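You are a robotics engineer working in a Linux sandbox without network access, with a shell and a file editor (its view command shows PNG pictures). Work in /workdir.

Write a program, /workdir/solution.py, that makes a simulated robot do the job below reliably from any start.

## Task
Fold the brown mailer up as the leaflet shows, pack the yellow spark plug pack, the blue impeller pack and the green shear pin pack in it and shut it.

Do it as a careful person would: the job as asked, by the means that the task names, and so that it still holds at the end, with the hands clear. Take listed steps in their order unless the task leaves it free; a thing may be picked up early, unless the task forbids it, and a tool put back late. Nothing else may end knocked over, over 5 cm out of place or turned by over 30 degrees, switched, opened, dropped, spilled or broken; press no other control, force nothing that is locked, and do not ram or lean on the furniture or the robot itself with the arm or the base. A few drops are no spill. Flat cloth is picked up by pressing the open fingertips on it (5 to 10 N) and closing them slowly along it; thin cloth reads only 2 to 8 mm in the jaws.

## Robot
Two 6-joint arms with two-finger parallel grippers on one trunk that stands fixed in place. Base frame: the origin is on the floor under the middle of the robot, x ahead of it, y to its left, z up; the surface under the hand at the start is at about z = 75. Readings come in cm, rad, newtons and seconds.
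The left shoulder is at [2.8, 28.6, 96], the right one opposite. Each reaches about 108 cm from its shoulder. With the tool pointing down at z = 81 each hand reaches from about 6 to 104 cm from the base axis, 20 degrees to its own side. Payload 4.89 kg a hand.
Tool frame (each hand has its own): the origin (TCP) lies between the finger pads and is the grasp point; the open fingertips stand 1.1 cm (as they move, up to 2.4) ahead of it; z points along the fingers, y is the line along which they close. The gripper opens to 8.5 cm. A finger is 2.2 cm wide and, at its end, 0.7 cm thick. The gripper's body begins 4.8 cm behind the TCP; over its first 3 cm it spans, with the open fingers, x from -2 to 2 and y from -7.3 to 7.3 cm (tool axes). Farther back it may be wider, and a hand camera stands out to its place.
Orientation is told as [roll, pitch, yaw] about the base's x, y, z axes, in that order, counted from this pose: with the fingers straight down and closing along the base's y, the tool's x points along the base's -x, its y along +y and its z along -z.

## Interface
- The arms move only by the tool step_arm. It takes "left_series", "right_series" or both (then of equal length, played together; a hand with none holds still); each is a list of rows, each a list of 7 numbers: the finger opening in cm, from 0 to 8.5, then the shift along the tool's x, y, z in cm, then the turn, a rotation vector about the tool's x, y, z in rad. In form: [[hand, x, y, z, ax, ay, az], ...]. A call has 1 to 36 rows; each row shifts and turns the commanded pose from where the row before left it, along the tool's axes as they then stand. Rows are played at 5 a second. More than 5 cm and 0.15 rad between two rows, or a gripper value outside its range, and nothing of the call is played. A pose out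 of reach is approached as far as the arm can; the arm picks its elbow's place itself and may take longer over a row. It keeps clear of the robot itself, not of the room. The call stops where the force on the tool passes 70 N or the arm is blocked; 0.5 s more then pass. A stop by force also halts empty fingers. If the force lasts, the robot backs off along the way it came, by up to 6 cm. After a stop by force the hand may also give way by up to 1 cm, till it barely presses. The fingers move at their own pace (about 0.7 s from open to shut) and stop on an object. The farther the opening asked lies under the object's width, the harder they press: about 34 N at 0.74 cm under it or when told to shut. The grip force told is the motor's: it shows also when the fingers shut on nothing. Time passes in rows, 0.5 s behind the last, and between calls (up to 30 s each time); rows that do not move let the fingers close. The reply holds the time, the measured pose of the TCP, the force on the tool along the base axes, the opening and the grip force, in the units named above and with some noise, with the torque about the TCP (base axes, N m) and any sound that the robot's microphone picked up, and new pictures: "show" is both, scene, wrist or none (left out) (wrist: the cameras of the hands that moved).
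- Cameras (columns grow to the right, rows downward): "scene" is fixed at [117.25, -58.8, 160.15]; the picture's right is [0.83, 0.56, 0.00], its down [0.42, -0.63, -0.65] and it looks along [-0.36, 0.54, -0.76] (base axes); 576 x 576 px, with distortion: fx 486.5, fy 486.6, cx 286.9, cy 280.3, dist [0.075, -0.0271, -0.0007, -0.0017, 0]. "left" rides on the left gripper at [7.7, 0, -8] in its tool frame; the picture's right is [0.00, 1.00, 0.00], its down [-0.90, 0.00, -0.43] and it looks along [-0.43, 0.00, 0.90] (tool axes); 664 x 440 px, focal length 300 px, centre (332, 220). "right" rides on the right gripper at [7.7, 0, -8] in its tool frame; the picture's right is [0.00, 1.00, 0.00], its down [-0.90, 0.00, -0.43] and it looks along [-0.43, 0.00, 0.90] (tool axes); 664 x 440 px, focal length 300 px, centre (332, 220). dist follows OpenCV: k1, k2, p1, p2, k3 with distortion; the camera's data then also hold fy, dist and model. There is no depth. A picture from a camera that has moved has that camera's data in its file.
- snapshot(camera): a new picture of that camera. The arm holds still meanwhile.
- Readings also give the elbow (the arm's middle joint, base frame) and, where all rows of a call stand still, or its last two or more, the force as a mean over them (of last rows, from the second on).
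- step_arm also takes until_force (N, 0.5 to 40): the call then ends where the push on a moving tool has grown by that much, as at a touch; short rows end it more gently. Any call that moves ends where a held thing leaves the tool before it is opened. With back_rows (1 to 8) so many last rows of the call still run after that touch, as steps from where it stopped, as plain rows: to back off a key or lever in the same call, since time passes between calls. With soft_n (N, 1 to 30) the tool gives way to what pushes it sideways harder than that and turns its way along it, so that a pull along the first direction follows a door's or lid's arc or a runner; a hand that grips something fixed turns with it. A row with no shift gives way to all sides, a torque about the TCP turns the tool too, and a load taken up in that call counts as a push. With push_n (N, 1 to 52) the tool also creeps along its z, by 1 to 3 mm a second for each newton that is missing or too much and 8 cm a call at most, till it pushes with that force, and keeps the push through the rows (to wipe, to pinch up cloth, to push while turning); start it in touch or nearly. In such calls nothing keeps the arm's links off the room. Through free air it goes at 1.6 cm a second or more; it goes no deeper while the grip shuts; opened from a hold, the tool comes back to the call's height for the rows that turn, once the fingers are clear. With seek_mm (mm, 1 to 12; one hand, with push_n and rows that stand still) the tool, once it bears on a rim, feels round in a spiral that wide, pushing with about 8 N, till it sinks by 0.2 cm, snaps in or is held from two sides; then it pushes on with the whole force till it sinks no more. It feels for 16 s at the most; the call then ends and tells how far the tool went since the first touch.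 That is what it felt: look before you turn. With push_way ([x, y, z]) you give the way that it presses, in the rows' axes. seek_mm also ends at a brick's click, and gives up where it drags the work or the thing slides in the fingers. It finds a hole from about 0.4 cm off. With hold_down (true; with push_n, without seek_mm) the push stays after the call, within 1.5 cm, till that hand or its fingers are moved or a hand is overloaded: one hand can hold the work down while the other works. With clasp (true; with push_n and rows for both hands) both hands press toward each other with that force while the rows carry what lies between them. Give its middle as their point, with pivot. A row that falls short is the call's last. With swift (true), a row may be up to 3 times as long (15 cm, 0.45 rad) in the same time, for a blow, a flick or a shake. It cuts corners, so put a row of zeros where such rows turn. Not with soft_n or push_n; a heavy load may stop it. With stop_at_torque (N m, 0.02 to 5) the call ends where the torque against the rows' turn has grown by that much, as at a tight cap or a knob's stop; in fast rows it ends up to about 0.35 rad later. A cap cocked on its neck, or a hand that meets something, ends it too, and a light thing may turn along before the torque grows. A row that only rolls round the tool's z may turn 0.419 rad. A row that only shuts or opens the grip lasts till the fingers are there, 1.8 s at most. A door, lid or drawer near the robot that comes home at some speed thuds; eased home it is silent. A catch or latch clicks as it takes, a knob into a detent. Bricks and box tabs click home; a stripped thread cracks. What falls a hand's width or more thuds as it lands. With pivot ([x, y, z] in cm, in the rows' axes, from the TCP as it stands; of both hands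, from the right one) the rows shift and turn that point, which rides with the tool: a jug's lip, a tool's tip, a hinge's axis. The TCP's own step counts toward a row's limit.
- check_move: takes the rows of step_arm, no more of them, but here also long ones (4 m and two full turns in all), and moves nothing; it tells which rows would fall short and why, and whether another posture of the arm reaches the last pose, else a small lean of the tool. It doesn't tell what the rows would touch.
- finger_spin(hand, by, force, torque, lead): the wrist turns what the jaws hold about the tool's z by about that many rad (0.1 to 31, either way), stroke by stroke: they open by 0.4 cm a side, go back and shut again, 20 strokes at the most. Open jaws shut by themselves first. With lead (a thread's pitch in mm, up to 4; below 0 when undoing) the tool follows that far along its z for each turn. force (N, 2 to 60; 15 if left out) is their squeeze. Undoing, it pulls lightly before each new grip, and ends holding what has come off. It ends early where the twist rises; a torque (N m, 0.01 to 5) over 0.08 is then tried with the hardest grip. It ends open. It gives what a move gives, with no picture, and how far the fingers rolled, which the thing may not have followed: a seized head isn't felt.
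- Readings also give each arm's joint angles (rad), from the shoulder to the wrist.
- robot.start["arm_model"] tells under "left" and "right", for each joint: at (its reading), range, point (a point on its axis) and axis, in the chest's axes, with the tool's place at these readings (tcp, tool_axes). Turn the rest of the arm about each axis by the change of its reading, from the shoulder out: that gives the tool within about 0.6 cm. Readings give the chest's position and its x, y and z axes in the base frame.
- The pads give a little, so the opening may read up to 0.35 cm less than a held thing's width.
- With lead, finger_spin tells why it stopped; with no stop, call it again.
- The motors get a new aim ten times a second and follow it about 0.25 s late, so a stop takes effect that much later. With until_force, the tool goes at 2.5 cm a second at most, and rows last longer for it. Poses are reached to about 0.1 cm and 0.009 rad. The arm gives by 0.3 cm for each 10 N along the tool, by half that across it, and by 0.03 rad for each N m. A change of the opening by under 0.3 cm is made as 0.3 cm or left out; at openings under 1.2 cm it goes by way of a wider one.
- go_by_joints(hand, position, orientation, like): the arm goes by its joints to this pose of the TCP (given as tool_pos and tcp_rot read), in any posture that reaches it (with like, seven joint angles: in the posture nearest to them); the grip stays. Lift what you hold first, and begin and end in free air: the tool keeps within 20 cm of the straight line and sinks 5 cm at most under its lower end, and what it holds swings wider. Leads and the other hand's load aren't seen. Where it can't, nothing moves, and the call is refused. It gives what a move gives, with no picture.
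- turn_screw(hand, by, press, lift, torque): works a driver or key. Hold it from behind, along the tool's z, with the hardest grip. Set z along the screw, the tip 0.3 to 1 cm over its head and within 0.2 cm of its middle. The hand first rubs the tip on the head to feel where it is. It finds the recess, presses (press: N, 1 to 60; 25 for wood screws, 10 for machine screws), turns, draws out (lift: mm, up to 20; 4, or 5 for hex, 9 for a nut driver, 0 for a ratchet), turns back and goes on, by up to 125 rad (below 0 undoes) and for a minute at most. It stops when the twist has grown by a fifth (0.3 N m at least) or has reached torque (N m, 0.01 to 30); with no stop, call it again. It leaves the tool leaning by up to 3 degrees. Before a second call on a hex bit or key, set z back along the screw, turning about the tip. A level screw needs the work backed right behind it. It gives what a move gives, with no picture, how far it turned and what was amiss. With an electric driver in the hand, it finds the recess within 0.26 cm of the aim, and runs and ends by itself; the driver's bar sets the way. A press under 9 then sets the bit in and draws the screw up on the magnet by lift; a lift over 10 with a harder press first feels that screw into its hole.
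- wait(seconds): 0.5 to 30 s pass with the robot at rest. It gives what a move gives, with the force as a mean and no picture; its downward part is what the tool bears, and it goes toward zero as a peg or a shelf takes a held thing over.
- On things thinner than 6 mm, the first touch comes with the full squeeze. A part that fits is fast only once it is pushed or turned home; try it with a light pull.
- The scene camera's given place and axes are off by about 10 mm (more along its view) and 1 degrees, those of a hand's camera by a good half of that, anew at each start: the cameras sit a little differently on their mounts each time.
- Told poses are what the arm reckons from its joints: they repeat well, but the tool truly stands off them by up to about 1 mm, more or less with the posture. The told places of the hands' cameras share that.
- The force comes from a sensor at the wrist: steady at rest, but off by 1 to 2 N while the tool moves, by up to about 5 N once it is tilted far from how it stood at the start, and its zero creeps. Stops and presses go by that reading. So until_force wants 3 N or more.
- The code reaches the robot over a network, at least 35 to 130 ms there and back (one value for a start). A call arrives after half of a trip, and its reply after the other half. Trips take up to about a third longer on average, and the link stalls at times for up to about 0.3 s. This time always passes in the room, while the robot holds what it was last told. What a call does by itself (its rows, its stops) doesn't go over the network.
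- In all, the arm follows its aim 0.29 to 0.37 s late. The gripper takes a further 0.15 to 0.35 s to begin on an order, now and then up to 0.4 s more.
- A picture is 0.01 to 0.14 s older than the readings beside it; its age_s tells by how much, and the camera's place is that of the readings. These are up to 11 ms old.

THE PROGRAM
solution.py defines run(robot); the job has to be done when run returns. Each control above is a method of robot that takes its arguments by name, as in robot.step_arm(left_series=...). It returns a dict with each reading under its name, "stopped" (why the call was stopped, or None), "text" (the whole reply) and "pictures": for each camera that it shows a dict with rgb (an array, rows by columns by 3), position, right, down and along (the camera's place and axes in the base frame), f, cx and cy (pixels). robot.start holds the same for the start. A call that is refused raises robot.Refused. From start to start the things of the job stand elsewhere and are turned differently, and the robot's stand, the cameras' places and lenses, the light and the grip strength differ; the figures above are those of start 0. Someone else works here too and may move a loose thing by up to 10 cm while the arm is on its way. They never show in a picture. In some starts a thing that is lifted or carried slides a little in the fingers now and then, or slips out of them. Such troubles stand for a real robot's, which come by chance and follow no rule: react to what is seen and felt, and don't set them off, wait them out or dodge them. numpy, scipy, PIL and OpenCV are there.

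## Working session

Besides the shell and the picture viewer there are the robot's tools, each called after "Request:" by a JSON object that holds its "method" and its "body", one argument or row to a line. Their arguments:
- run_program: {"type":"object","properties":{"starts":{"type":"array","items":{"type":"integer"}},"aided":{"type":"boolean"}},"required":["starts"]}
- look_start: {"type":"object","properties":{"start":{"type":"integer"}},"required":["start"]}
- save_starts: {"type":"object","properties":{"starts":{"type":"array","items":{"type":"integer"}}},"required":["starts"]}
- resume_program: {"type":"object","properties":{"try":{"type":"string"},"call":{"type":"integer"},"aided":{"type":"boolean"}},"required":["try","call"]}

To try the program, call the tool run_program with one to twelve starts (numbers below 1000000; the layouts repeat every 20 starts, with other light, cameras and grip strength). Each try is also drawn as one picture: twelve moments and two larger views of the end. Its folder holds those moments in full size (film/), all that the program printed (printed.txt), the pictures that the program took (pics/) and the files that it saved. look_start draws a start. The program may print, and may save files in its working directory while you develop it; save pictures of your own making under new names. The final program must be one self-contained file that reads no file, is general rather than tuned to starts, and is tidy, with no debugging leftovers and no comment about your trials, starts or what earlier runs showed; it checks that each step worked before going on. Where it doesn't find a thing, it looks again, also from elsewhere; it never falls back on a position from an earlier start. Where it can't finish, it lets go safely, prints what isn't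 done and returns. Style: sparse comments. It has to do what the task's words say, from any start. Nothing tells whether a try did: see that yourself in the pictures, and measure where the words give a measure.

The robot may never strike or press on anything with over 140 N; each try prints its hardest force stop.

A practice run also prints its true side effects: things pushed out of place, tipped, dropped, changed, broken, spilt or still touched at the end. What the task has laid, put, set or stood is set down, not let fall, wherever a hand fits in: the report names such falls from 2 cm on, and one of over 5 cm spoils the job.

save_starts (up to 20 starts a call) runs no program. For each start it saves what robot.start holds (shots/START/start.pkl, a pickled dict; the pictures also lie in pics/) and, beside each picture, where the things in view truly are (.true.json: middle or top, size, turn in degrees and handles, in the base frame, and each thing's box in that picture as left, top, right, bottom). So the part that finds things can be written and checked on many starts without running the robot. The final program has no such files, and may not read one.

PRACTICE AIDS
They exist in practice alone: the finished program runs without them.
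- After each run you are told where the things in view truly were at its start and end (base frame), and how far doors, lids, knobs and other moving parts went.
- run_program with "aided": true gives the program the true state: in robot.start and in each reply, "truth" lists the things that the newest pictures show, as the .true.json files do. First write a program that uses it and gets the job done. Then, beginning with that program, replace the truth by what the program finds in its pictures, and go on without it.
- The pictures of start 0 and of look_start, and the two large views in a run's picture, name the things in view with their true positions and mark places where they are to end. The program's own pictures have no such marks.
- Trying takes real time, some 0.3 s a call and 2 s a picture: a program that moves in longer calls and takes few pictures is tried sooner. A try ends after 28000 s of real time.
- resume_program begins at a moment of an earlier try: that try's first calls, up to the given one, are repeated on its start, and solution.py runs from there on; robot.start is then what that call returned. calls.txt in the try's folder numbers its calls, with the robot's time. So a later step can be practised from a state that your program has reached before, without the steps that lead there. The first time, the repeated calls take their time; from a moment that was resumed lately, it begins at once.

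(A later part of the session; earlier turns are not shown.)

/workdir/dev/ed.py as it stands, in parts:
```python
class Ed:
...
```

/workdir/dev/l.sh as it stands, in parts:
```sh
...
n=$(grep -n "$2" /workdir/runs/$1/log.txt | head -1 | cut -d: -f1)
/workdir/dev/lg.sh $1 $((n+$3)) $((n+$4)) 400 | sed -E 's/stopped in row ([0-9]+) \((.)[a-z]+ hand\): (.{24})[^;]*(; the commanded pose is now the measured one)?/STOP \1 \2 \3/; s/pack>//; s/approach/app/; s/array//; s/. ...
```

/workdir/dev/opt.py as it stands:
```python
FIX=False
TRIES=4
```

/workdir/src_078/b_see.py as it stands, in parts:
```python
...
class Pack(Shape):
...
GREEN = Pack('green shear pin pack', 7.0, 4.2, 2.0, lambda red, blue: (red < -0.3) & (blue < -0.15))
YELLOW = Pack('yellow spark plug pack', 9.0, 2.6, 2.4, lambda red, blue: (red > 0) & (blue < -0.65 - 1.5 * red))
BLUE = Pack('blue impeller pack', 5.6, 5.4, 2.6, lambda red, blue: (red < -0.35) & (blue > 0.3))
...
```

View /tmp/land.png

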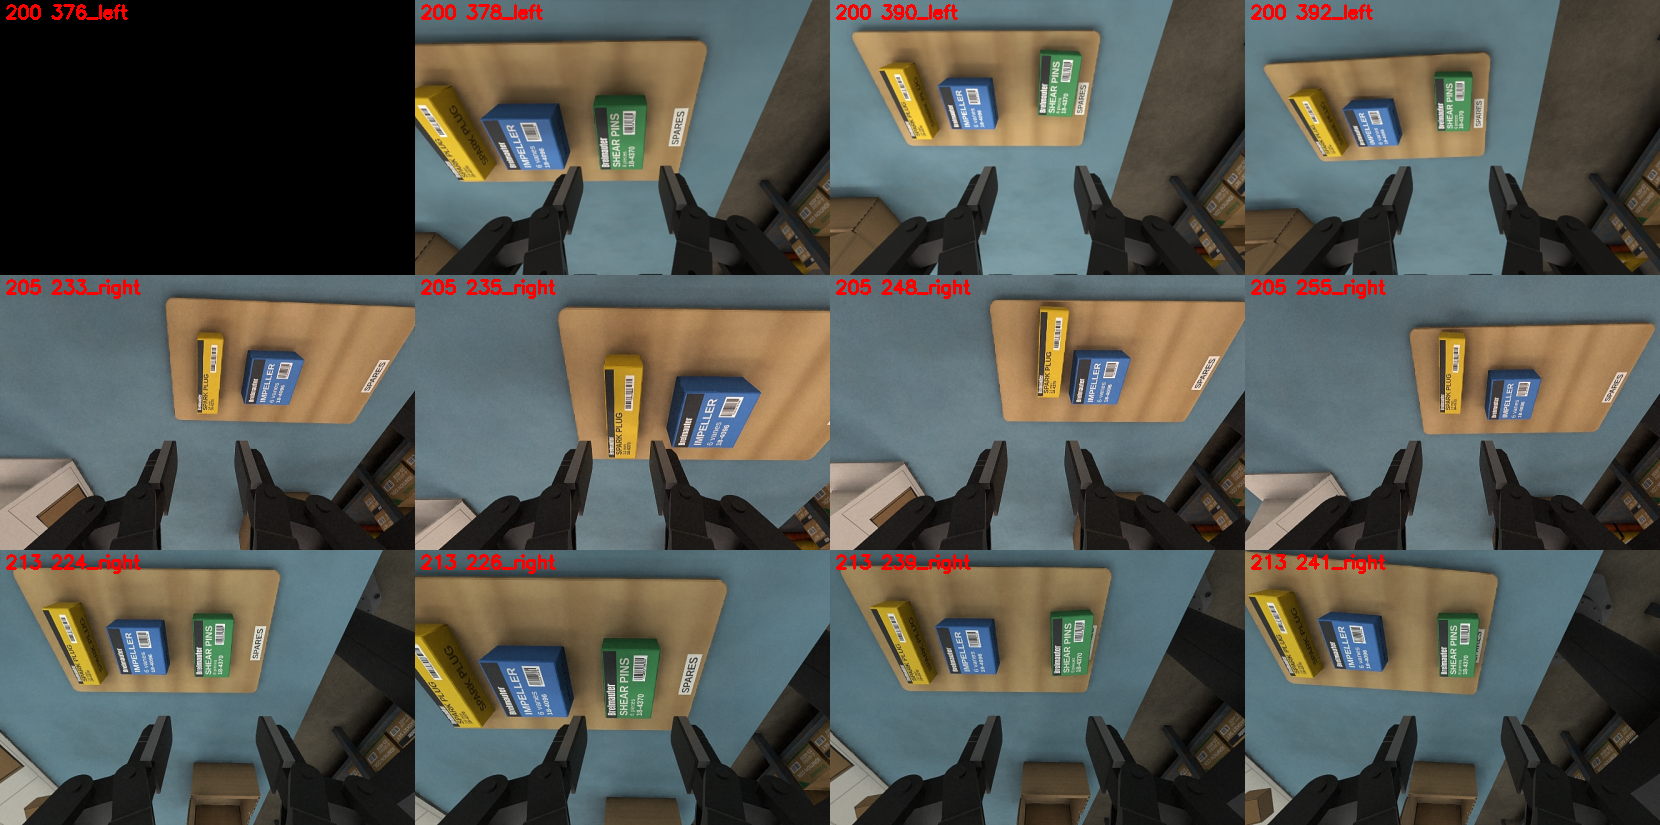

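```bash
cd /workdir && grep -l "TROUBLE [678]" runs/0[67]*/log.txt | while read f; do echo "$f: $(grep 'TROUBLE [678]' $f | cut -c9-75 | tr '\n' ';')"; done | sed 's/runs.//; s/.log.txt//; s/stopped in row//g; s/the held thing left the tool[^;]*;/SLIP/g' | cut -c1-190 | tail -n 24; grep -n "SLOTS" src/*.py dev/dbg.py | cut -c1-170
```

```text
062_start43: 6 177 dropped on purpose;
063_start43: 6 177 dropped on purpose;
064_start43: 6 177 dropped on purpose;6 221 the green shear pin pack does not lie still;6 271 the green shear pin pack does not lie still;
065_start43: 6 177 dropped on purpose;7 238 dropped on purpose;8 297 dropped on purpose;
066_start43: 6 177 dropped on purpose;7 229 dropped on purpose;8 279 dropped on purpose;
067_start48: 8 222  13 (right hand): SLIP;
067_start65: 6 175  5 (right hand): SLIP ;
067_start72: 7 221  5 (right hand): SLIP ;8 265  15 (right hand): SLIP;
076_start40: 6 327 the left hand does not reach;6 331 the left hand does not reach;6 335 the left hand does not reach;6 339 the left hand does not reach;
077_start160: 8 406  4 (left hand): SLIP t;
077_start60: 6 337  6 (left hand): SLIP t;7 385  6 (left hand): SLIP t;
src/f_shut.py:5:SLOTS = {GREEN: (-3.0, -1), YELLOW: (3.8, 1), BLUE: (0.8, 0)}  # the u to set down at and the side to push toward
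src/f_shut.py:55:            way = vec(SLOTS[pack][0] * k, 0.35, 0) - self.local(middle)
src/f_shut.py:57:        for other in list(SLOTS)[list(SLOTS).index(pack) + 1:]:
src/f_shut.py:84:        u, side = k * vec(*SLOTS[pack])
src/f_shut.py:258:                *[(f'packing the {pack.name}', partial(self.pack, pack)) for pack in SLOTS],
dev/dbg.py:100:            job.packs = {p: b['packs'][p.name] for p in SLOTS}; first = b['step']; job.home, job.aside, job.packer = b.get('home'), b.get('aside'), b.get('
```

```bash
cd /workdir && python3 - <<'EOF'
import sys
sys.path.insert(0,'dev')
from ed import Ed
e=Ed('f_shut.py')
e("SLOTS = {GREEN: (-3.0, -1), YELLOW: (3.8, 1), BLUE: (0.8, 0)}", "SLOTS = {YELLOW: (-3.8, -1), BLUE: (2.4, 1), GREEN: (-1.4, 0)}")
e=Ed('d_job.py')
e("for pack in GREEN, YELLOW, BLUE:", "for pack in YELLOW, BLUE, GREEN:")
e=Ed('b_see.py')
g="GREEN = Pack('green shear pin pack', 7.0, 4.2, 2.0, lambda red, blue: (red < -0.3) & (blue < -0.15))\n"
e(g,"")
b="BLUE = Pack('blue impeller pack', 5.6, 5.4, 2.6, lambda red, blue: (red < -0.35) & (blue > 0.3))\n"
e(b,b+g)
EOF
printf 'FIX=False\nTRIES=5\n' > dev/opt.py; ./mk.sh dev/dbg.py dev/opt.py; python3 -c "import solution"
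```

```text
(no output)
```

Request:
{"method": "run_program", "body": {
  "starts": [48,65,72,60,203,207,211,217,218,219],
  "aided": true
}}

```text
start 48: the program ran to its end; ended at 556 s after 286 calls; force stops 0; side effects: none; picture: runs/079_start48/film.png
truly, at the start (base frame, cm): brown mailer middle [52.8, 30.9, 75.1], turned -103.0 degrees; yellow spark plug pack middle [65.0, -8.4, 77.1], turned -90.0 degrees; brown mailer inside top [53.2, 30.8, 75.3], turned -103.0 degrees; blue impeller pack middle [58.0, -8.4, 77.2], turned -90.0 degrees; green shear pin pack middle [50.0, -8.5, 76.9], turned -90.0 degrees; brown mailer front wall middle [43.8, 33.0, 75.1], turned to 0.0 degrees (shut 90.0, open 0.0); brown mailer back wall middle [61.9, 28.7, 75.1], turned to -0.0 degrees (shut 90.0, open 0.0); brown mailer left outer wall middle [55.9, 44.0, 75.1], turned to 0.0 degrees (shut 90.0, open 0.0); brown mailer left front ear middle [46.8, 45.4, 75.1], turned to -0.0 degrees (shut 90.0, open 0.0); used spark plug middle [67.4, -39.5, 79.4], turned 180.0 degrees; brown mailer right outer wall middle [49.7, 17.7, 75.1], turned to 0.0 degrees (shut 90.0, open 0.0); spares board middle [56.5, -8.4, 75.4], turned -90.0 degrees; used spark plug middle [71.0, -39.5, 79.4], turned 180.0 degrees; brown mailer right front ear middle [41.0, 20.6, 75.1], turned to -0.0 degrees (shut 90.0, open 0.0); brown mailer left wall top middle [56.7, 47.4, 75.1], turned to 0.0 degrees (shut 90.0, open 0.0); brown mailer left back ear middle [64.7, 41.1, 75.1], turned to 0.0 degrees (shut 90.0, open 0.0)
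truly, at the end (base frame, cm): brown mailer right wall top middle [55.9, 12.4, 81.5], turned to 82.0 degrees (shut 90.0, open 0.0); brown mailer left wall top middle [61.6, 31.6, 81.5], turned to 85.3 degrees (shut 90.0, open 0.0); spares board middle [56.5, -8.4, 75.4], turned -90.0 degrees; brown mailer right outer wall middle [55.9, 12.1, 78.3], turned to 89.6 degrees (shut 90.0, open 0.0); brown mailer left outer wall middle [61.7, 32.0, 78.3], turned to 89.6 degrees (shut 90.0, open 0.0); brown mailer right lid wing middle [56.1, 13.2, 79.0], turned to 89.0 degrees (shut 90.0, open 0.0); brown mailer right inner wall middle [56.1, 12.8, 78.4], turned to 97.3 degrees (shut 90.0, open 0.0); brown mailer left lid wing middle [61.4, 30.9, 79.0], turned to 89.0 degrees (shut 90.0, open 0.0); brown mailer left inner wall middle [61.5, 31.3, 78.4], turned to 94.0 degrees (shut 90.0, open 0.0); brown mailer lid middle [58.8, 22.0, 81.3], turned to 90.0 degrees (shut 90.0, open 0.0); brown mailer tuck flap middle [53.1, 23.7, 78.4], turned to 89.7 degrees (shut 90.0, open 0.0); brown mailer front wall middle [52.8, 23.8, 78.3], turned to 89.1 degrees (shut 90.0, open 0.0); brown mailer back wall middle [64.6, 20.3, 78.3], turned to 91.2 degrees (shut 90.0, open 0.0); mailer leaflet middle [95.1, 31.0, 88.3], turned -82.0 degrees
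truly, parts that move: brown mailer front wall turns from 90 (shut) to 0 (open) degrees: 0 at the start, 0 to 142.5 on the way, 89.1 at the end; brown mailer back wall turns from 90 (shut) to 0 (open) degrees: -0 at the start, -0 to 91.2 on the way, 91.2 at the end; brown mailer left outer wall turns from 90 (shut) to 0 (open) degrees: 0 at the start, 0 to 90.4 on the way, 89.6 at the end; brown mailer left front ear turns from 90 (shut) to 0 (open) degrees: -0 at the start, -17 to 149 on the way, 89.5 at the end; brown mailer right outer wall turns from 90 (shut) to 0 (open) degrees: 0 at the start, 0 to 90.4 on the way, 89.6 at the end; brown mailer right front ear turns from 90 (shut) to 0 (open) degrees: -0 at the start, -17 to 148.6 on the way, 89.5 at the end; brown mailer left wall top turns from 90 (shut) to 0 (open) degrees: 0 at the start, -0.5 to 86.3 on the way, 85.3 at the end; brown mailer left back ear turns from 90 (shut) to 0 (open) degrees: 0 at the start, -24.6 to 148 on the way, 89.6 at the end
end 13 556

start 65: the program ran to its end; ended at 568 s after 278 calls; force stops 0; side effects: none; picture: runs/079_start65/film.png
truly, at the start (base frame, cm): brown mailer middle [53.8, 8.4, 75.1], turned -66.0 degrees; yellow spark plug pack middle [68.4, -24.3, 77.1], turned -91.0 degrees; brown mailer inside top [54.2, 8.6, 75.3], turned -66.0 degrees; blue impeller pack middle [61.4, -24.1, 77.2], turned -91.0 degrees; green shear pin pack middle [53.4, -24.0, 76.9], turned -91.0 degrees; brown mailer lid middle [70.7, 15.8, 75.1], turned to -0.0 degrees (shut 90.0, open 0.0); brown mailer back wall middle [62.3, 12.2, 75.1], turned to -0.0 degrees (shut 90.0, open 0.0); brown mailer left lid wing middle [66.2, 26.4, 75.1], turned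 to 0.0 degrees (shut 90.0, open 0.0); brown mailer left back ear middle [57.1, 23.8, 75.1], turned to 0.0 degrees (shut 90.0, open 0.0); brown mailer tuck flap middle [78.7, 19.3, 75.1], turned to -0.0 degrees (shut 90.0, open 0.0); brown mailer right lid wing middle [75.4, 5.3, 75.1], turned to 0.0 degrees (shut 90.0, open 0.0); brown mailer right back ear middle [67.3, 0.4, 75.1], turned to 0.0 degrees (shut 90.0, open 0.0); brown mailer left outer wall middle [48.4, 20.8, 75.1], turned to 0.0 degrees (shut 90.0, open 0.0); brown mailer left wall top middle [47.0, 24.0, 75.1], turned to 0.0 degrees (shut 90.0, open 0.0); spares board middle [59.9, -24.1, 75.4], turned -91.0 degrees; brown mailer left inner wall middle [45.6, 27.1, 75.1], turned to 0.0 degrees (shut 90.0, open 0.0)
truly, at the end (base frame, cm): brown mailer left wall top middle [63.9, 22.7, 81.5], turned to 79.3 degrees (shut 90.0, open 0.0); brown mailer right wall top middle [58.5, 3.4, 81.5], turned to 80.6 degrees (shut 90.0, open 0.0); brown mailer left outer wall middle [64.0, 23.0, 78.3], turned to 89.7 degrees (shut 90.0, open 0.0); brown mailer right outer wall middle [58.4, 3.0, 78.3], turned to 89.6 degrees (shut 90.0, open 0.0); brown mailer left lid wing middle [63.6, 21.9, 79.0], turned to 89.0 degrees (shut 90.0, open 0.0); brown mailer left inner wall middle [63.8, 22.3, 78.5], turned to 99.9 degrees (shut 90.0, open 0.0); brown mailer right lid wing middle [58.7, 4.1, 79.0], turned to 89.0 degrees (shut 90.0, open 0.0); brown mailer right inner wall middle [58.6, 3.7, 78.5], turned to 98.7 degrees (shut 90.0, open 0.0); spares board middle [59.9, -24.1, 75.4], turned -91.0 degrees; brown mailer lid middle [61.2, 13.0, 81.3], turned to 89.9 degrees (shut 90.0, open 0.0); brown mailer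 tuck flap middle [55.5, 14.6, 78.4], turned to 89.7 degrees (shut 90.0, open 0.0); brown mailer front wall middle [55.2, 14.7, 78.3], turned to 89.2 degrees (shut 90.0, open 0.0); brown mailer back wall middle [67.0, 11.4, 78.3], turned to 91.2 degrees (shut 90.0, open 0.0)
truly, parts that move: brown mailer lid turns from 90 (shut) to 0 (open) degrees: -0 at the start, -0 to 89.9 on the way, 89.9 at the end; brown mailer back wall turns from 90 (shut) to 0 (open) degrees: -0 at the start, -0 to 91.2 on the way, 91.2 at the end; brown mailer left lid wing turns from 90 (shut) to 0 (open) degrees: 0 at the start, 0 to 89.3 on the way, 89 at the end; brown mailer left back ear turns from 90 (shut) to 0 (open) degrees: 0 at the start, -25.8 to 148.6 on the way, 89.6 at the end; brown mailer tuck flap turns from 90 (shut) to 0 (open) degrees: -0 at the start, -0.7 to 111.2 on the way, 89.7 at the end; brown mailer right lid wing turns from 90 (shut) to 0 (open) degrees: 0 at the start, 0 to 91.1 on the way, 89 at the end; brown mailer right back ear turns from 90 (shut) to 0 (open) degrees: 0 at the start, -23.9 to 146.7 on the way, 89.6 at the end; brown mailer left outer wall turns from 90 (shut) to 0 (open) degrees: 0 at the start, 0 to 90.4 on the way, 89.7 at the end
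end 13 568

start 72: the program ran to its end; ended at 591 s after 296 calls; force stops 0; side effects: none; picture: runs/079_start72/film.png
truly, at the start (base frame, cm): brown mailer middle [51.5, 23.4, 75.1], turned -44.0 degrees; brown mailer inside top [51.8, 23.7, 75.3], turned -44.0 degrees; blue impeller pack middle [43.2, -10.3, 77.2], turned 95.0 degrees; green shear pin pack middle [51.2, -9.5, 76.9], turned 95.0 degrees; brown mailer lid middle [64.3, 36.7, 75.1], turned to 0.0 degrees (shut 90.0, open 0.0); brown mailer tuck flap middle [70.4, 43.0, 75.1], turned to -0.0 degrees (shut 90.0, open 0.0); brown mailer left lid wing middle [56.1, 44.7, 75.1], turned to 0.0 degrees (shut 90.0, open 0.0); brown mailer back wall middle [58.0, 30.1, 75.1], turned to -0.0 degrees (shut 90.0, open 0.0); brown mailer right lid wing middle [72.7, 28.7, 75.1], turned to 0.0 degrees (shut 90.0, open 0.0); brown mailer left back ear middle [48.7, 38.8, 75.1], turned to 0.0 degrees (shut 90.0, open 0.0); brown mailer right back ear middle [67.1, 21.1, 75.1], turned to 0.0 degrees (shut 90.0, open 0.0); spares board middle [44.7, -10.1, 75.4], turned 95.0 degrees; brown mailer left outer wall middle [41.8, 32.7, 75.1], turned to 0.0 degrees (shut 90.0, open 0.0); brown mailer left wall top middle [39.3, 35.2, 75.1], turned to 0.0 degrees (shut 90.0, open 0.0); brown mailer left inner wall middle [36.8, 37.5, 75.1], turned to 0.0 degrees (shut 90.0, open 0.0); brown mailer right outer wall middle [61.3, 14.0, 75.1], turned to 0.0 degrees (shut 90.0, open 0.0)
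truly, at the end (base frame, cm): spares board middle [44.7, -10.1, 75.4], turned 95.0 degrees; brown mailer right wall top middle [56.5, 4.5, 81.5], turned to 81.2 degrees (shut 90.0, open 0.0); brown mailer left wall top middle [62.5, 23.7, 81.5], turned to 87.4 degrees (shut 90.0, open 0.0); brown mailer right outer wall middle [56.4, 4.2, 78.3], turned to 89.6 degrees (shut 90.0, open 0.0); brown mailer left outer wall middle [62.6, 24.0, 78.3], turned to 89.6 degrees (shut 90.0, open 0.0); brown mailer right lid wing middle [56.7, 5.3, 79.0], turned to 89.0 degrees (shut 90.0, open 0.0); brown mailer right inner wall middle [56.6, 4.9, 78.5], turned to 98.1 degrees (shut 90.0, open 0.0); brown mailer left lid wing middle [62.2, 22.9, 79.0], turned to 89.0 degrees (shut 90.0, open 0.0); brown mailer left inner wall middle [62.4, 23.3, 78.4], turned to 91.9 degrees (shut 90.0, open 0.0); brown mailer lid middle [59.5, 14.1, 81.3], turned to 90.0 degrees (shut 90.0, open 0.0); brown mailer tuck flap middle [53.8, 15.9, 78.4], turned to 89.6 degrees (shut 90.0, open 0.0); brown mailer front wall middle [53.5, 16.0, 78.3], turned to 89.1 degrees (shut 90.0, open 0.0); brown mailer back wall middle [65.3, 12.3, 78.3], turned to 91.2 degrees (shut 90.0, open 0.0); mailer leaflet middle [89.6, 7.0, 88.3], turned -106.0 degrees
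truly, parts that move: brown mailer lid turns from 90 (shut) to 0 (open) degrees: 0 at the start, 0 to 90 on the way, 90 at the end; brown mailer tuck flap turns from 90 (shut) to 0 (open) degrees: -0 at the start, -0.9 to 111.1 on the way, 89.6 at the end; brown mailer left lid wing turns from 90 (shut) to 0 (open) degrees: 0 at the start, 0 to 90.7 on the way, 89 at the end; brown mailer back wall turns from 90 (shut) to 0 (open) degrees: -0 at the start, -0.1 to 91.2 on the way, 91.2 at the end; brown mailer right lid wing turns from 90 (shut) to 0 (open) degrees: 0 at the start, 0 to 89.1 on the way, 89 at the end; brown mailer left back ear turns from 90 (shut) to 0 (open) degrees: 0 at the start, -24.6 to 148.5 on the way, 89.6 at the end; brown mailer right back ear turns from 90 (shut) to 0 (open) degrees: 0 at the start, -22.7 to 150.7 on the way, 89.6 at the end; brown mailer left outer wall turns from 90 (shut) to 0 (open) degrees: 0 at the start, 0 to 90.4 on the way, 89.6 at the end
end 13 591

start 60: the program ran to its end; ended at 924 s after 490 calls; force stops 0; side effects: none; picture: runs/079_start60/film.png
truly, at the start (base frame, cm): brown mailer middle [89.5, -18.2, 75.1], turned 90.0 degrees; yellow spark plug pack middle [76.0, 14.5, 77.1], turned 88.0 degrees; brown mailer inside top [89.1, -18.2, 75.3], turned 90.0 degrees; blue impeller pack middle [83.0, 14.3, 77.2], turned 88.0 degrees; green shear pin pack middle [91.0, 14.0, 76.9], turned 88.0 degrees; mailer leaflet middle [45.4, -19.7, 88.3], turned 86.0 degrees; used spark plug middle [72.6, 44.5, 79.4], turned 0.0 degrees; used spark plug middle [69.0, 44.5, 79.4], turned 0.0 degrees; spark plug block middle [72.6, 44.5, 76.5], turned 0.0 degrees; brown mailer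 tuck flap middle [62.3, -18.2, 75.1], turned to -0.0 degrees (shut 90.0, open 0.0); brown mailer left lid wing middle [71.0, -29.7, 75.1], turned to 0.0 degrees (shut 90.0, open 0.0); brown mailer lid middle [71.1, -18.2, 75.1], turned to -0.0 degrees (shut 90.0, open 0.0); spares board middle [84.5, 14.2, 75.4], turned 88.0 degrees; plug tester hood middle [48.2, 55.0, 87.7], turned to -0.0 degrees (shut 0.0, open 100.0); spark plug tester test key middle [56.6, 57.2, 80.0], slid to -0.0 (shut 0.0, open 0.2); brown mailer left back ear middle [80.3, -30.9, 75.1], turned to 0.0 degrees (shut 90.0, open 0.0)
truly, at the end (base frame, cm): brown mailer left wall top middle [69.1, 2.7, 81.5], turned to 80.8 degrees (shut 90.0, open 0.0); brown mailer right wall top middle [63.6, -16.6, 81.5], turned to 81.1 degrees (shut 90.0, open 0.0); mailer leaflet middle [45.0, -19.4, 88.3], turned 86.0 degrees; brown mailer left lid wing middle [68.8, 2.0, 79.0], turned to 89.0 degrees (shut 90.0, open 0.0); brown mailer left outer wall middle [69.1, 3.0, 78.3], turned to 89.6 degrees (shut 90.0, open 0.0); brown mailer left inner wall middle [69.0, 2.3, 78.5], turned to 98.5 degrees (shut 90.0, open 0.0); used spark plug middle [69.0, 44.5, 79.4], turned 0.0 degrees; brown mailer right outer wall middle [63.5, -16.9, 78.3], turned to 89.6 degrees (shut 90.0, open 0.0); brown mailer right lid wing middle [63.7, -15.8, 79.0], turned to 89.0 degrees (shut 90.0, open 0.0); used spark plug middle [72.6, 44.5, 79.4], turned 0.0 degrees; brown mailer right inner wall middle [63.7, -16.2, 78.5], turned to 98.2 degrees (shut 90.0, open 0.0); plug tester hood middle [48.2, 55.0, 87.7], turned to -0.0 degrees (shut 0.0, open 100.0); spark plug block middle [72.6, 44.5, 76.5], turned 0.0 degrees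; brown mailer lid middle [66.3, -7.0, 81.4], turned to 89.5 degrees (shut 90.0, open 0.0); spares board middle [84.5, 14.2, 75.4], turned 88.0 degrees; brown mailer tuck flap middle [60.6, -5.3, 78.5], turned to 90.2 degrees (shut 90.0, open 0.0)
truly, parts that move: brown mailer tuck flap turns from 90 (shut) to 0 (open) degrees: -0 at the start, -1 to 110.6 on the way, 90.2 at the end; brown mailer left lid wing turns from 90 (shut) to 0 (open) degrees: 0 at the start, 0 to 91.2 on the way, 89 at the end; brown mailer lid turns from 90 (shut) to 0 (open) degrees: -0 at the start, -0 to 89.5 on the way, 89.5 at the end; plug tester hood turns from 0 (shut) to 100 (open) degrees: -0 at the start, -0 to -0 on the way, -0 at the end; spark plug tester test key slides from 0 (shut) to 2 (open) mm: -0 at the start, -0 to -0 on the way, -0 at the end; brown mailer left back ear turns from 90 (shut) to 0 (open) degrees: 0 at the start, -24.2 to 146.5 on the way, 89.6 at the end; brown mailer right lid wing turns from 90 (shut) to 0 (open) degrees: 0 at the start, 0 to 89 on the way, 89 at the end; brown mailer right back ear turns from 90 (shut) to 0 (open) degrees: 0 at the start, -22.5 to 149 on the way, 89.6 at the end
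TROUBLE 7 377 stopped in row 4 (left hand): the held thing left the tool; the commanded pose is now the measured one
end 14 924

start 203: the program ran to its end; ended at 587 s after 282 calls; force stops 0; side effects: none; picture: runs/079_start203/film.png
truly, at the start (base frame, cm): brown mailer middle [52.9, 18.7, 75.1], turned -90.0 degrees; yellow spark plug pack middle [45.0, -23.7, 77.1], turned 94.0 degrees; brown mailer inside top [53.3, 18.7, 75.3], turned -90.0 degrees; blue impeller pack middle [51.9, -23.2, 77.2], turned 94.0 degrees; green shear pin pack middle [59.9, -22.6, 76.9], turned 94.0 degrees; used spark plug middle [67.4, -54.5, 79.4], turned 180.0 degrees; brown mailer front wall middle [43.6, 18.6, 75.1], turned to 0.0 degrees (shut 90.0, open 0.0); brown mailer back wall middle [62.2, 18.7, 75.1], turned to -0.0 degrees (shut 90.0, open 0.0); used spark plug middle [71.0, -54.5, 79.4], turned 180.0 degrees; spark plug block middle [67.4, -54.5, 76.5], turned 180.0 degrees; brown mailer left outer wall middle [52.8, 32.2, 75.1], turned to 0.0 degrees (shut 90.0, open 0.0); brown mailer right outer wall middle [53.0, 5.2, 75.1], turned to 0.0 degrees (shut 90.0, open 0.0); brown mailer left front ear middle [43.7, 31.3, 75.1], turned to -0.0 degrees (shut 90.0, open 0.0); brown mailer left back ear middle [62.0, 31.5, 75.1], turned to 0.0 degrees (shut 90.0, open 0.0); brown mailer right front ear middle [43.8, 5.9, 75.1], turned to -0.0 degrees (shut 90.0, open 0.0); brown mailer right back ear middle [62.2, 6.0, 75.1], turned to 0.0 degrees (shut 90.0, open 0.0)
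truly, at the end (base frame, cm): brown mailer right wall top middle [58.4, 4.6, 81.5], turned to 81.4 degrees (shut 90.0, open 0.0); brown mailer left wall top middle [64.3, 23.8, 81.4], turned to 92.1 degrees (shut 90.0, open 0.0); brown mailer right outer wall middle [58.3, 4.3, 78.3], turned to 89.6 degrees (shut 90.0, open 0.0); brown mailer left outer wall middle [64.4, 24.1, 78.3], turned to 89.6 degrees (shut 90.0, open 0.0); brown mailer right inner wall middle [58.5, 5.0, 78.5], turned to 97.9 degrees (shut 90.0, open 0.0); brown mailer right lid wing middle [58.6, 5.4, 78.9], turned to 89.0 degrees (shut 90.0, open 0.0); brown mailer left lid wing middle [64.1, 23.0, 78.9], turned to 88.3 degrees (shut 90.0, open 0.0); brown mailer left inner wall middle [64.2, 23.4, 78.3], turned to 87.9 degrees (shut 90.0, open 0.0); spares board middle [53.4, -23.1, 75.4], turned 94.0 degrees; brown mailer lid middle [61.4, 14.2, 81.3], turned to 90.5 degrees (shut 90.0, open 0.0); brown mailer tuck flap middle [55.7, 15.9, 78.3], turned to 89.1 degrees (shut 90.0, open 0.0); brown mailer front wall middle [55.4, 16.0, 78.3], turned to 89.1 degrees (shut 90.0, open 0.0); brown mailer back wall middle [67.1, 12.4, 78.3], turned to 91.2 degrees (shut 90.0, open 0.0); mailer leaflet middle [95.1, 9.4, 88.3], turned -99.0 degrees
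truly, parts that move: brown mailer front wall turns from 90 (shut) to 0 (open) degrees: 0 at the start, 0 to 145.8 on the way, 89.1 at the end; brown mailer back wall turns from 90 (shut) to 0 (open) degrees: -0 at the start, -0 to 91.2 on the way, 91.2 at the end; brown mailer left outer wall turns from 90 (shut) to 0 (open) degrees: 0 at the start, 0 to 90.4 on the way, 89.6 at the end; brown mailer right outer wall turns from 90 (shut) to 0 (open) degrees: 0 at the start, 0 to 90.4 on the way, 89.6 at the end; brown mailer left front ear turns from 90 (shut) to 0 (open) degrees: -0 at the start, -26.3 to 149.7 on the way, 89.5 at the end; brown mailer left back ear turns from 90 (shut) to 0 (open) degrees: 0 at the start, -25.2 to 148.5 on the way, 89.6 at the end; brown mailer right front ear turns from 90 (shut) to 0 (open) degrees: -0 at the start, -26.3 to 149.6 on the way, 89.5 at the end; brown mailer right back ear turns from 90 (shut) to 0 (open) degrees: 0 at the start, -23.6 to 146.3 on the way, 89.6 at the end
end 13 587

start 207: the program ran to its end; ended at 579 s after 286 calls; force stops 0; side effects: none; picture: runs/079_start207/film.png
truly, at the start (base frame, cm): brown mailer middle [47.7, 26.1, 75.1], turned -92.0 degrees; yellow spark plug pack middle [54.3, -7.5, 77.1], turned -86.0 degrees; brown mailer inside top [48.1, 26.0, 75.3], turned -92.0 degrees; blue impeller pack middle [47.3, -8.0, 77.2], turned -86.0 degrees; green shear pin pack middle [39.3, -8.5, 76.9], turned -86.0 degrees; brown mailer left lid wing middle [66.6, 36.9, 75.1], turned to 0.0 degrees (shut 90.0, open 0.0); used spark plug middle [66.0, -39.5, 79.4], turned 180.0 degrees; brown mailer left back ear middle [57.3, 38.4, 75.1], turned to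 0.0 degrees (shut 90.0, open 0.0); used spark plug middle [62.4, -39.5, 79.4], turned 180.0 degrees; spark plug block middle [62.4, -39.5, 76.5], turned 180.0 degrees; brown mailer left inner wall middle [48.4, 46.5, 75.1], turned to 0.0 degrees (shut 90.0, open 0.0); brown mailer left wall top middle [48.3, 43.0, 75.1], turned to 0.0 degrees (shut 90.0, open 0.0); brown mailer left outer wall middle [48.2, 39.6, 75.1], turned to 0.0 degrees (shut 90.0, open 0.0); mailer leaflet middle [89.5, 31.8, 88.3], turned -89.0 degrees; brown mailer lid middle [66.1, 25.4, 75.1], turned to -0.0 degrees (shut 90.0, open 0.0); brown mailer back wall middle [57.0, 25.7, 75.1], turned to -0.0 degrees (shut 90.0, open 0.0)
truly, at the end (base frame, cm): spares board middle [45.8, -8.1, 75.4], turned -86.0 degrees; brown mailer right wall top middle [52.0, 4.6, 81.5], turned to 81.4 degrees (shut 90.0, open 0.0); brown mailer left wall top middle [57.4, 23.9, 81.5], turned to 87.8 degrees (shut 90.0, open 0.0); brown mailer right outer wall middle [51.9, 4.3, 78.3], turned to 89.6 degrees (shut 90.0, open 0.0); brown mailer left outer wall middle [57.5, 24.2, 78.3], turned to 89.6 degrees (shut 90.0, open 0.0); brown mailer right lid wing middle [52.2, 5.4, 79.0], turned to 89.0 degrees (shut 90.0, open 0.0); brown mailer right inner wall middle [52.1, 5.0, 78.5], turned to 97.9 degrees (shut 90.0, open 0.0); brown mailer left lid wing middle [57.2, 23.2, 79.0], turned to 89.0 degrees (shut 90.0, open 0.0); brown mailer left inner wall middle [57.3, 23.6, 78.4], turned to 91.6 degrees (shut 90.0, open 0.0); brown mailer lid middle [54.7, 14.3, 81.3], turned to 90.1 degrees (shut 90.0, open 0.0); brown mailer tuck flap middle [49.0, 15.9, 78.4], turned to 89.5 degrees (shut 90.0, open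 0.0); brown mailer front wall middle [48.7, 15.9, 78.3], turned to 89.1 degrees (shut 90.0, open 0.0); brown mailer back wall middle [60.5, 12.6, 78.3], turned to 91.2 degrees (shut 90.0, open 0.0); mailer leaflet middle [89.5, 31.8, 88.3], turned -89.0 degrees; used spark plug middle [62.4, -39.5, 79.4], turned 180.0 degrees; spark plug block middle [62.4, -39.5, 76.5], turned 180.0 degrees
truly, parts that move: brown mailer left lid wing turns from 90 (shut) to 0 (open) degrees: 0 at the start, 0 to 90.3 on the way, 89 at the end; brown mailer left back ear turns from 90 (shut) to 0 (open) degrees: 0 at the start, -25.7 to 147.7 on the way, 89.6 at the end; brown mailer left inner wall turns from 90 (shut) to 0 (open) degrees: 0 at the start, 0 to 118.2 on the way, 91.6 at the end; brown mailer left wall top turns from 90 (shut) to 0 (open) degrees: 0 at the start, -0.5 to 89.6 on the way, 87.8 at the end; brown mailer left outer wall turns from 90 (shut) to 0 (open) degrees: 0 at the start, 0 to 90.4 on the way, 89.6 at the end; brown mailer lid turns from 90 (shut) to 0 (open) degrees: -0 at the start, -0 to 90.1 on the way, 90.1 at the end; brown mailer back wall turns from 90 (shut) to 0 (open) degrees: -0 at the start, -0 to 91.2 on the way, 91.2 at the end; brown mailer right wall top turns from 90 (shut) to 0 (open) degrees: 0 at the start, 0 to 99.5 on the way, 81.4 at the end
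end 13 579

start 211: the program ran to its end; ended at 545 s after 281 calls; force stops 0; side effects: none; picture: runs/079_start211/film.png
truly, at the start (base frame, cm): brown mailer middle [50.6, 16.5, 75.1], turned -108.0 degrees; yellow spark plug pack middle [45.3, -23.3, 77.1], turned 89.0 degrees; brown mailer inside top [51.0, 16.3, 75.3], turned -108.0 degrees; blue impeller pack middle [52.3, -23.5, 77.2], turned 89.0 degrees; green shear pin pack middle [60.3, -23.7, 76.9], turned 89.0 degrees; spares board middle [53.8, -23.5, 75.4], turned 89.0 degrees; brown mailer left back ear middle [63.2, 25.7, 75.1], turned to 0.0 degrees (shut 90.0, open 0.0); brown mailer left lid wing middle [71.8, 21.7, 75.1], turned to 0.0 degrees (shut 90.0, open 0.0); brown mailer left wall top middle [55.8, 32.6, 75.1], turned to 0.0 degrees (shut 90.0, open 0.0); brown mailer left outer wall middle [54.8, 29.3, 75.1], turned to 0.0 degrees (shut 90.0, open 0.0); brown mailer left inner wall middle [56.9, 35.9, 75.1], turned to 0.0 degrees (shut 90.0, open 0.0); used spark plug middle [62.4, -54.5, 79.4], turned -180.0 degrees; brown mailer back wall middle [59.5, 13.6, 75.1], turned to -0.0 degrees (shut 90.0, open 0.0); brown mailer lid middle [68.1, 10.8, 75.1], turned to -0.0 degrees (shut 90.0, open 0.0); used spark plug middle [66.0, -54.5, 79.4], turned -180.0 degrees; spark plug block middle [62.4, -54.5, 76.5], turned -180.0 degrees
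truly, at the end (base frame, cm): brown mailer right wall top middle [53.8, 5.0, 81.5], turned to 83.3 degrees (shut 90.0, open 0.0); brown mailer left wall top middle [60.3, 24.0, 81.5], turned to 87.5 degrees (shut 90.0, open 0.0); brown mailer right outer wall middle [53.7, 4.7, 78.3], turned to 89.6 degrees (shut 90.0, open 0.0); brown mailer left outer wall middle [60.4, 24.3, 78.3], turned to 89.6 degrees (shut 90.0, open 0.0); brown mailer right lid wing middle [54.0, 5.8, 78.9], turned to 89.0 degrees (shut 90.0, open 0.0); brown mailer right inner wall middle [53.9, 5.4, 78.4], turned to 96.0 degrees (shut 90.0, open 0.0); brown mailer left lid wing middle [60.0, 23.3, 78.9], turned to 89.0 degrees (shut 90.0, open 0.0); brown mailer left inner wall middle [60.2, 23.6, 78.4], turned to 91.9 degrees (shut 90.0, open 0.0); spares board middle [53.8, -23.5, 75.4], turned 89.0 degrees; brown mailer lid middle [57.1, 14.5, 81.3], turned to 90.3 degrees (shut 90.0, open 0.0); brown mailer tuck flap middle [51.5, 16.4, 78.3], turned to 89.3 degrees (shut 90.0, open 0.0); brown mailer front wall middle [51.2, 16.5, 78.3], turned to 89.2 degrees (shut 90.0, open 0.0); brown mailer back wall middle [62.8, 12.5, 78.3], turned to 91.2 degrees (shut 90.0, open 0.0); mailer leaflet middle [90.6, 10.8, 88.3], turned -97.0 degrees
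truly, parts that move: brown mailer left back ear turns from 90 (shut) to 0 (open) degrees: 0 at the start, -25.2 to 149.9 on the way, 89.6 at the end; brown mailer left lid wing turns from 90 (shut) to 0 (open) degrees: 0 at the start, 0 to 90.1 on the way, 89 at the end; brown mailer left wall top turns from 90 (shut) to 0 (open) degrees: 0 at the start, -0.5 to 88.5 on the way, 87.5 at the end; brown mailer left outer wall turns from 90 (shut) to 0 (open) degrees: 0 at the start, -0.1 to 90.4 on the way, 89.6 at the end; brown mailer left inner wall turns from 90 (shut) to 0 (open) degrees: 0 at the start, 0 to 120.7 on the way, 91.9 at the end; brown mailer back wall turns from 90 (shut) to 0 (open) degrees: -0 at the start, -0 to 91.2 on the way, 91.2 at the end; brown mailer lid turns from 90 (shut) to 0 (open) degrees: -0 at the start, -0 to 90.3 on the way, 90.3 at the end; brown mailer right wall top turns from 90 (shut) to 0 (open) degrees: 0 at the start, 0 to 99.3 on the way, 83.3 at the end
end 13 545

start 217: the program ran to its end; ended at 571 s after 276 calls; force stops 0; side effects: none; picture: runs/079_start217/film.png
truly, at the start (base frame, cm): brown mailer middle [54.2, 7.0, 75.1], turned -53.0 degrees; yellow spark plug pack middle [51.6, -21.2, 77.1], turned 81.0 degrees; brown mailer inside top [54.5, 7.2, 75.3], turned -53.0 degrees; blue impeller pack middle [58.5, -22.3, 77.2], turned 81.0 degrees; green shear pin pack middle [66.4, -23.6, 76.9], turned 81.0 degrees; brown mailer left lid wing middle [62.0, 27.3, 75.1], turned to 0.0 degrees (shut 90.0, open 0.0); brown mailer lid middle [68.9, 18.1, 75.1], turned to -0.0 degrees (shut 90.0, open 0.0); brown mailer left back ear middle [53.8, 22.6, 75.1], turned to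 0.0 degrees (shut 90.0, open 0.0); brown mailer back wall middle [61.6, 12.6, 75.1], turned to -0.0 degrees (shut 90.0, open 0.0); brown mailer tuck flap middle [75.9, 23.4, 75.1], turned to -0.0 degrees (shut 90.0, open 0.0); spares board middle [60.0, -22.6, 75.4], turned 81.0 degrees; brown mailer left outer wall middle [46.0, 17.7, 75.1], turned to 0.0 degrees (shut 90.0, open 0.0); brown mailer right lid wing middle [75.9, 8.9, 75.1], turned to 0.0 degrees (shut 90.0, open 0.0); brown mailer left wall top middle [43.9, 20.5, 75.1], turned to 0.0 degrees (shut 90.0, open 0.0); brown mailer left inner wall middle [41.9, 23.2, 75.1], turned to 0.0 degrees (shut 90.0, open 0.0); brown mailer right back ear middle [69.2, 2.3, 75.1], turned to 0.0 degrees (shut 90.0, open 0.0)
truly, at the end (base frame, cm): brown mailer right wall top middle [59.1, 4.4, 81.5], turned to 81.6 degrees (shut 90.0, open 0.0); brown mailer left wall top middle [64.8, 23.6, 81.5], turned to 80.7 degrees (shut 90.0, open 0.0); brown mailer right outer wall middle [59.0, 4.1, 78.3], turned to 89.6 degrees (shut 90.0, open 0.0); brown mailer left outer wall middle [64.9, 23.9, 78.3], turned to 89.6 degrees (shut 90.0, open 0.0); brown mailer right inner wall middle [59.2, 4.8, 78.4], turned to 97.7 degrees (shut 90.0, open 0.0); brown mailer right lid wing middle [59.3, 5.1, 78.9], turned to 89.0 degrees (shut 90.0, open 0.0); brown mailer left inner wall middle [64.7, 23.3, 78.5], turned to 98.6 degrees (shut 90.0, open 0.0); brown mailer left lid wing middle [64.5, 22.9, 78.9], turned to 89.0 degrees (shut 90.0, open 0.0); spares board middle [60.0, -22.6, 75.4], turned 81.0 degrees; brown mailer lid middle [62.0, 14.0, 81.3], turned to 90.4 degrees (shut 90.0, open 0.0); brown mailer tuck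 flap middle [56.3, 15.7, 78.3], turned to 89.3 degrees (shut 90.0, open 0.0); brown mailer front wall middle [56.0, 15.8, 78.3], turned to 89.2 degrees (shut 90.0, open 0.0); brown mailer back wall middle [67.8, 12.3, 78.3], turned to 91.2 degrees (shut 90.0, open 0.0)
truly, parts that move: brown mailer left lid wing turns from 90 (shut) to 0 (open) degrees: 0 at the start, 0 to 90.8 on the way, 89 at the end; brown mailer lid turns from 90 (shut) to 0 (open) degrees: -0 at the start, -0 to 90.4 on the way, 90.4 at the end; brown mailer left back ear turns from 90 (shut) to 0 (open) degrees: 0 at the start, -24 to 149.5 on the way, 89.6 at the end; brown mailer back wall turns from 90 (shut) to 0 (open) degrees: -0 at the start, -0 to 146.2 on the way, 91.2 at the end; brown mailer tuck flap turns from 90 (shut) to 0 (open) degrees: -0 at the start, -1 to 113.3 on the way, 89.3 at the end; brown mailer left outer wall turns from 90 (shut) to 0 (open) degrees: 0 at the start, 0 to 90.4 on the way, 89.6 at the end; brown mailer right lid wing turns from 90 (shut) to 0 (open) degrees: 0 at the start, -0.1 to 89 on the way, 89 at the end; brown mailer left wall top turns from 90 (shut) to 0 (open) degrees: 0 at the start, -0.5 to 81.4 on the way, 80.7 at the end
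end 13 570

start 218: the program ran to its end; ended at 555 s after 287 calls; force stops 0; side effects: none; picture: runs/079_start218/film.png
truly, at the start (base frame, cm): brown mailer middle [48.0, 20.0, 75.1], turned -105.0 degrees; yellow spark plug pack middle [58.1, -11.2, 77.1], turned -69.0 degrees; brown mailer inside top [48.4, 19.9, 75.3], turned -105.0 degrees; blue impeller pack middle [51.6, -13.7, 77.2], turned -69.0 degrees; green shear pin pack middle [44.1, -16.6, 76.9], turned -69.0 degrees; spares board middle [50.2, -14.2, 75.4], turned -69.0 degrees; used spark plug middle [67.4, -44.5, 79.4], turned 180.0 degrees; brown mailer left outer wall middle [51.6, 33.0, 75.1], turned to 0.0 degrees (shut 90.0, open 0.0); used spark plug middle [71.0, -44.5, 79.4], turned 180.0 degrees; brown mailer right lid wing middle [62.8, 4.0, 75.1], turned to 0.0 degrees (shut 90.0, open 0.0); brown mailer left wall top middle [52.5, 36.4, 75.1], turned to 0.0 degrees (shut 90.0, open 0.0); brown mailer left front ear middle [42.5, 34.7, 75.1], turned to -0.0 degrees (shut 90.0, open 0.0); brown mailer front wall middle [39.1, 22.5, 75.1], turned to 0.0 degrees (shut 90.0, open 0.0); brown mailer left back ear middle [60.2, 29.9, 75.1], turned to 0.0 degrees (shut 90.0, open 0.0); brown mailer back wall middle [57.0, 17.6, 75.1], turned to -0.0 degrees (shut 90.0, open 0.0); spark plug block middle [67.4, -44.5, 76.5], turned 180.0 degrees
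truly, at the end (base frame, cm): spares board middle [50.2, -14.2, 75.4], turned -69.0 degrees; brown mailer right wall top middle [57.5, 4.7, 81.5], turned to 81.1 degrees (shut 90.0, open 0.0); brown mailer left wall top middle [63.9, 23.7, 81.5], turned to 85.5 degrees (shut 90.0, open 0.0); brown mailer right outer wall middle [57.4, 4.4, 78.3], turned to 89.6 degrees (shut 90.0, open 0.0); brown mailer left outer wall middle [64.0, 24.0, 78.3], turned to 89.6 degrees (shut 90.0, open 0.0); brown mailer right inner wall middle [57.6, 5.0, 78.5], turned to 98.2 degrees (shut 90.0, open 0.0); brown mailer right lid wing middle [57.8, 5.4, 78.9], turned to 89.0 degrees (shut 90.0, open 0.0); brown mailer left lid wing middle [63.6, 23.0, 78.9], turned to 89.0 degrees (shut 90.0, open 0.0); brown mailer left inner wall middle [63.7, 23.3, 78.4], turned to 93.9 degrees (shut 90.0, open 0.0); brown mailer lid middle [60.7, 14.2, 81.3], turned to 90.5 degrees (shut 90.0, open 0.0); brown mailer tuck flap middle [55.1, 16.1, 78.3], turned to 89.1 degrees (shut 90.0, open 0.0); brown mailer front wall middle [54.8, 16.1, 78.3], turned to 89.1 degrees (shut 90.0, open 0.0); brown mailer back wall middle [66.5, 12.3, 78.3], turned to 91.2 degrees (shut 90.0, open 0.0); mailer leaflet middle [95.1, 13.9, 88.3], turned -104.0 degrees; used spark plug middle [67.4, -44.5, 79.4], turned 180.0 degrees; spark plug block middle [67.4, -44.5, 76.5], turned 180.0 degrees
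truly, parts that move: brown mailer left outer wall turns from 90 (shut) to 0 (open) degrees: 0 at the start, 0 to 90.4 on the way, 89.6 at the end; brown mailer right lid wing turns from 90 (shut) to 0 (open) degrees: 0 at the start, 0 to 89.9 on the way, 89 at the end; brown mailer left wall top turns from 90 (shut) to 0 (open) degrees: 0 at the start, -0.5 to 86.3 on the way, 85.5 at the end; brown mailer left front ear turns from 90 (shut) to 0 (open) degrees: -0 at the start, -17.2 to 148 on the way, 89.5 at the end; brown mailer front wall turns from 90 (shut) to 0 (open) degrees: 0 at the start, 0 to 142.5 on the way, 89.1 at the end; brown mailer left back ear turns from 90 (shut) to 0 (open) degrees: 0 at the start, -25.5 to 147.4 on the way, 89.6 at the end; brown mailer back wall turns from 90 (shut) to 0 (open) degrees: -0 at the start, -0 to 146.7 on the way, 91.2 at the end; brown mailer right wall top turns from 90 (shut) to 0 (open) degrees: 0 at the start, 0 to 99.5 on the way, 81.1 at the end
end 13 555

start 219: the program ran to its end; ended at 559 s after 279 calls; force stops 0; side effects: none; picture: runs/079_start219/film.png
truly, at the start (base frame, cm): brown mailer middle [46.5, 17.9, 75.1], turned -52.0 degrees; yellow spark plug pack middle [47.6, -12.5, 77.1], turned 57.0 degrees; brown mailer inside top [46.8, 18.2, 75.3], turned -52.0 degrees; blue impeller pack middle [53.4, -16.3, 77.2], turned 57.0 degrees; green shear pin pack middle [60.1, -20.7, 76.9], turned 57.0 degrees; used spark plug middle [66.0, -49.5, 79.4], turned 180.0 degrees; used spark plug middle [62.4, -49.5, 79.4], turned 180.0 degrees; spark plug block middle [62.4, -49.5, 76.5], turned 180.0 degrees; spares board middle [54.6, -17.1, 75.4], turned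 57.0 degrees; brown mailer right lid wing middle [68.2, 20.4, 75.1], turned to 0.0 degrees (shut 90.0, open 0.0); brown mailer lid middle [60.9, 29.4, 75.1], turned to 0.0 degrees (shut 90.0, open 0.0); brown mailer right back ear middle [61.6, 13.7, 75.1], turned to 0.0 degrees (shut 90.0, open 0.0); brown mailer back wall middle [53.8, 23.7, 75.1], turned to -0.0 degrees (shut 90.0, open 0.0); brown mailer tuck flap middle [67.8, 34.8, 75.1], turned to -0.0 degrees (shut 90.0, open 0.0); brown mailer left lid wing middle [53.9, 38.5, 75.1], turned to 0.0 degrees (shut 90.0, open 0.0); plug tester hood middle [86.7, -60.0, 87.7], turned to -0.0 degrees (shut 0.0, open 100.0)
truly, at the end (base frame, cm): brown mailer right wall top middle [54.2, 11.4, 81.5], turned to 81.9 degrees (shut 90.0, open 0.0); brown mailer left wall top middle [60.2, 30.5, 81.5], turned to 86.2 degrees (shut 90.0, open 0.0); brown mailer right outer wall middle [54.1, 11.1, 78.3], turned to 89.6 degrees (shut 90.0, open 0.0); brown mailer left outer wall middle [60.3, 30.8, 78.3], turned to 89.6 degrees (shut 90.0, open 0.0); brown mailer right lid wing middle [54.4, 12.1, 79.0], turned to 89.0 degrees (shut 90.0, open 0.0); brown mailer right inner wall middle [54.3, 11.7, 78.4], turned to 97.4 degrees (shut 90.0, open 0.0); brown mailer left lid wing middle [59.9, 29.8, 79.0], turned to 89.0 degrees (shut 90.0, open 0.0); brown mailer left inner wall middle [60.1, 30.1, 78.4], turned to 93.2 degrees (shut 90.0, open 0.0); spares board middle [54.6, -17.1, 75.4], turned 57.0 degrees; brown mailer lid middle [57.2, 20.9, 81.4], turned to 89.6 degrees (shut 90.0, open 0.0); brown mailer tuck flap middle [51.6, 22.7, 78.5], turned to 90.0 degrees (shut 90.0, open 0.0); brown mailer front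 wall middle [51.3, 22.8, 78.3], turned to 89.2 degrees (shut 90.0, open 0.0); brown mailer back wall middle [63.0, 19.1, 78.3], turned to 91.2 degrees (shut 90.0, open 0.0)
truly, parts that move: brown mailer right lid wing turns from 90 (shut) to 0 (open) degrees: 0 at the start, 0 to 89.8 on the way, 89 at the end; brown mailer lid turns from 90 (shut) to 0 (open) degrees: 0 at the start, 0 to 89.6 on the way, 89.6 at the end; brown mailer right back ear turns from 90 (shut) to 0 (open) degrees: 0 at the start, -22.8 to 149.7 on the way, 89.6 at the end; brown mailer back wall turns from 90 (shut) to 0 (open) degrees: -0 at the start, -0 to 143.3 on the way, 91.2 at the end; brown mailer tuck flap turns from 90 (shut) to 0 (open) degrees: -0 at the start, -0 to 110.2 on the way, 90 at the end; brown mailer left lid wing turns from 90 (shut) to 0 (open) degrees: 0 at the start, 0 to 90.3 on the way, 89 at the end; plug tester hood turns from 0 (shut) to 100 (open) degrees: -0 at the start, -0 to -0 on the way, -0 at the end; brown mailer left back ear turns from 90 (shut) to 0 (open) degrees: 0 at the start, -23.1 to 150.4 on the way, 89.6 at the end
end 13 558
```

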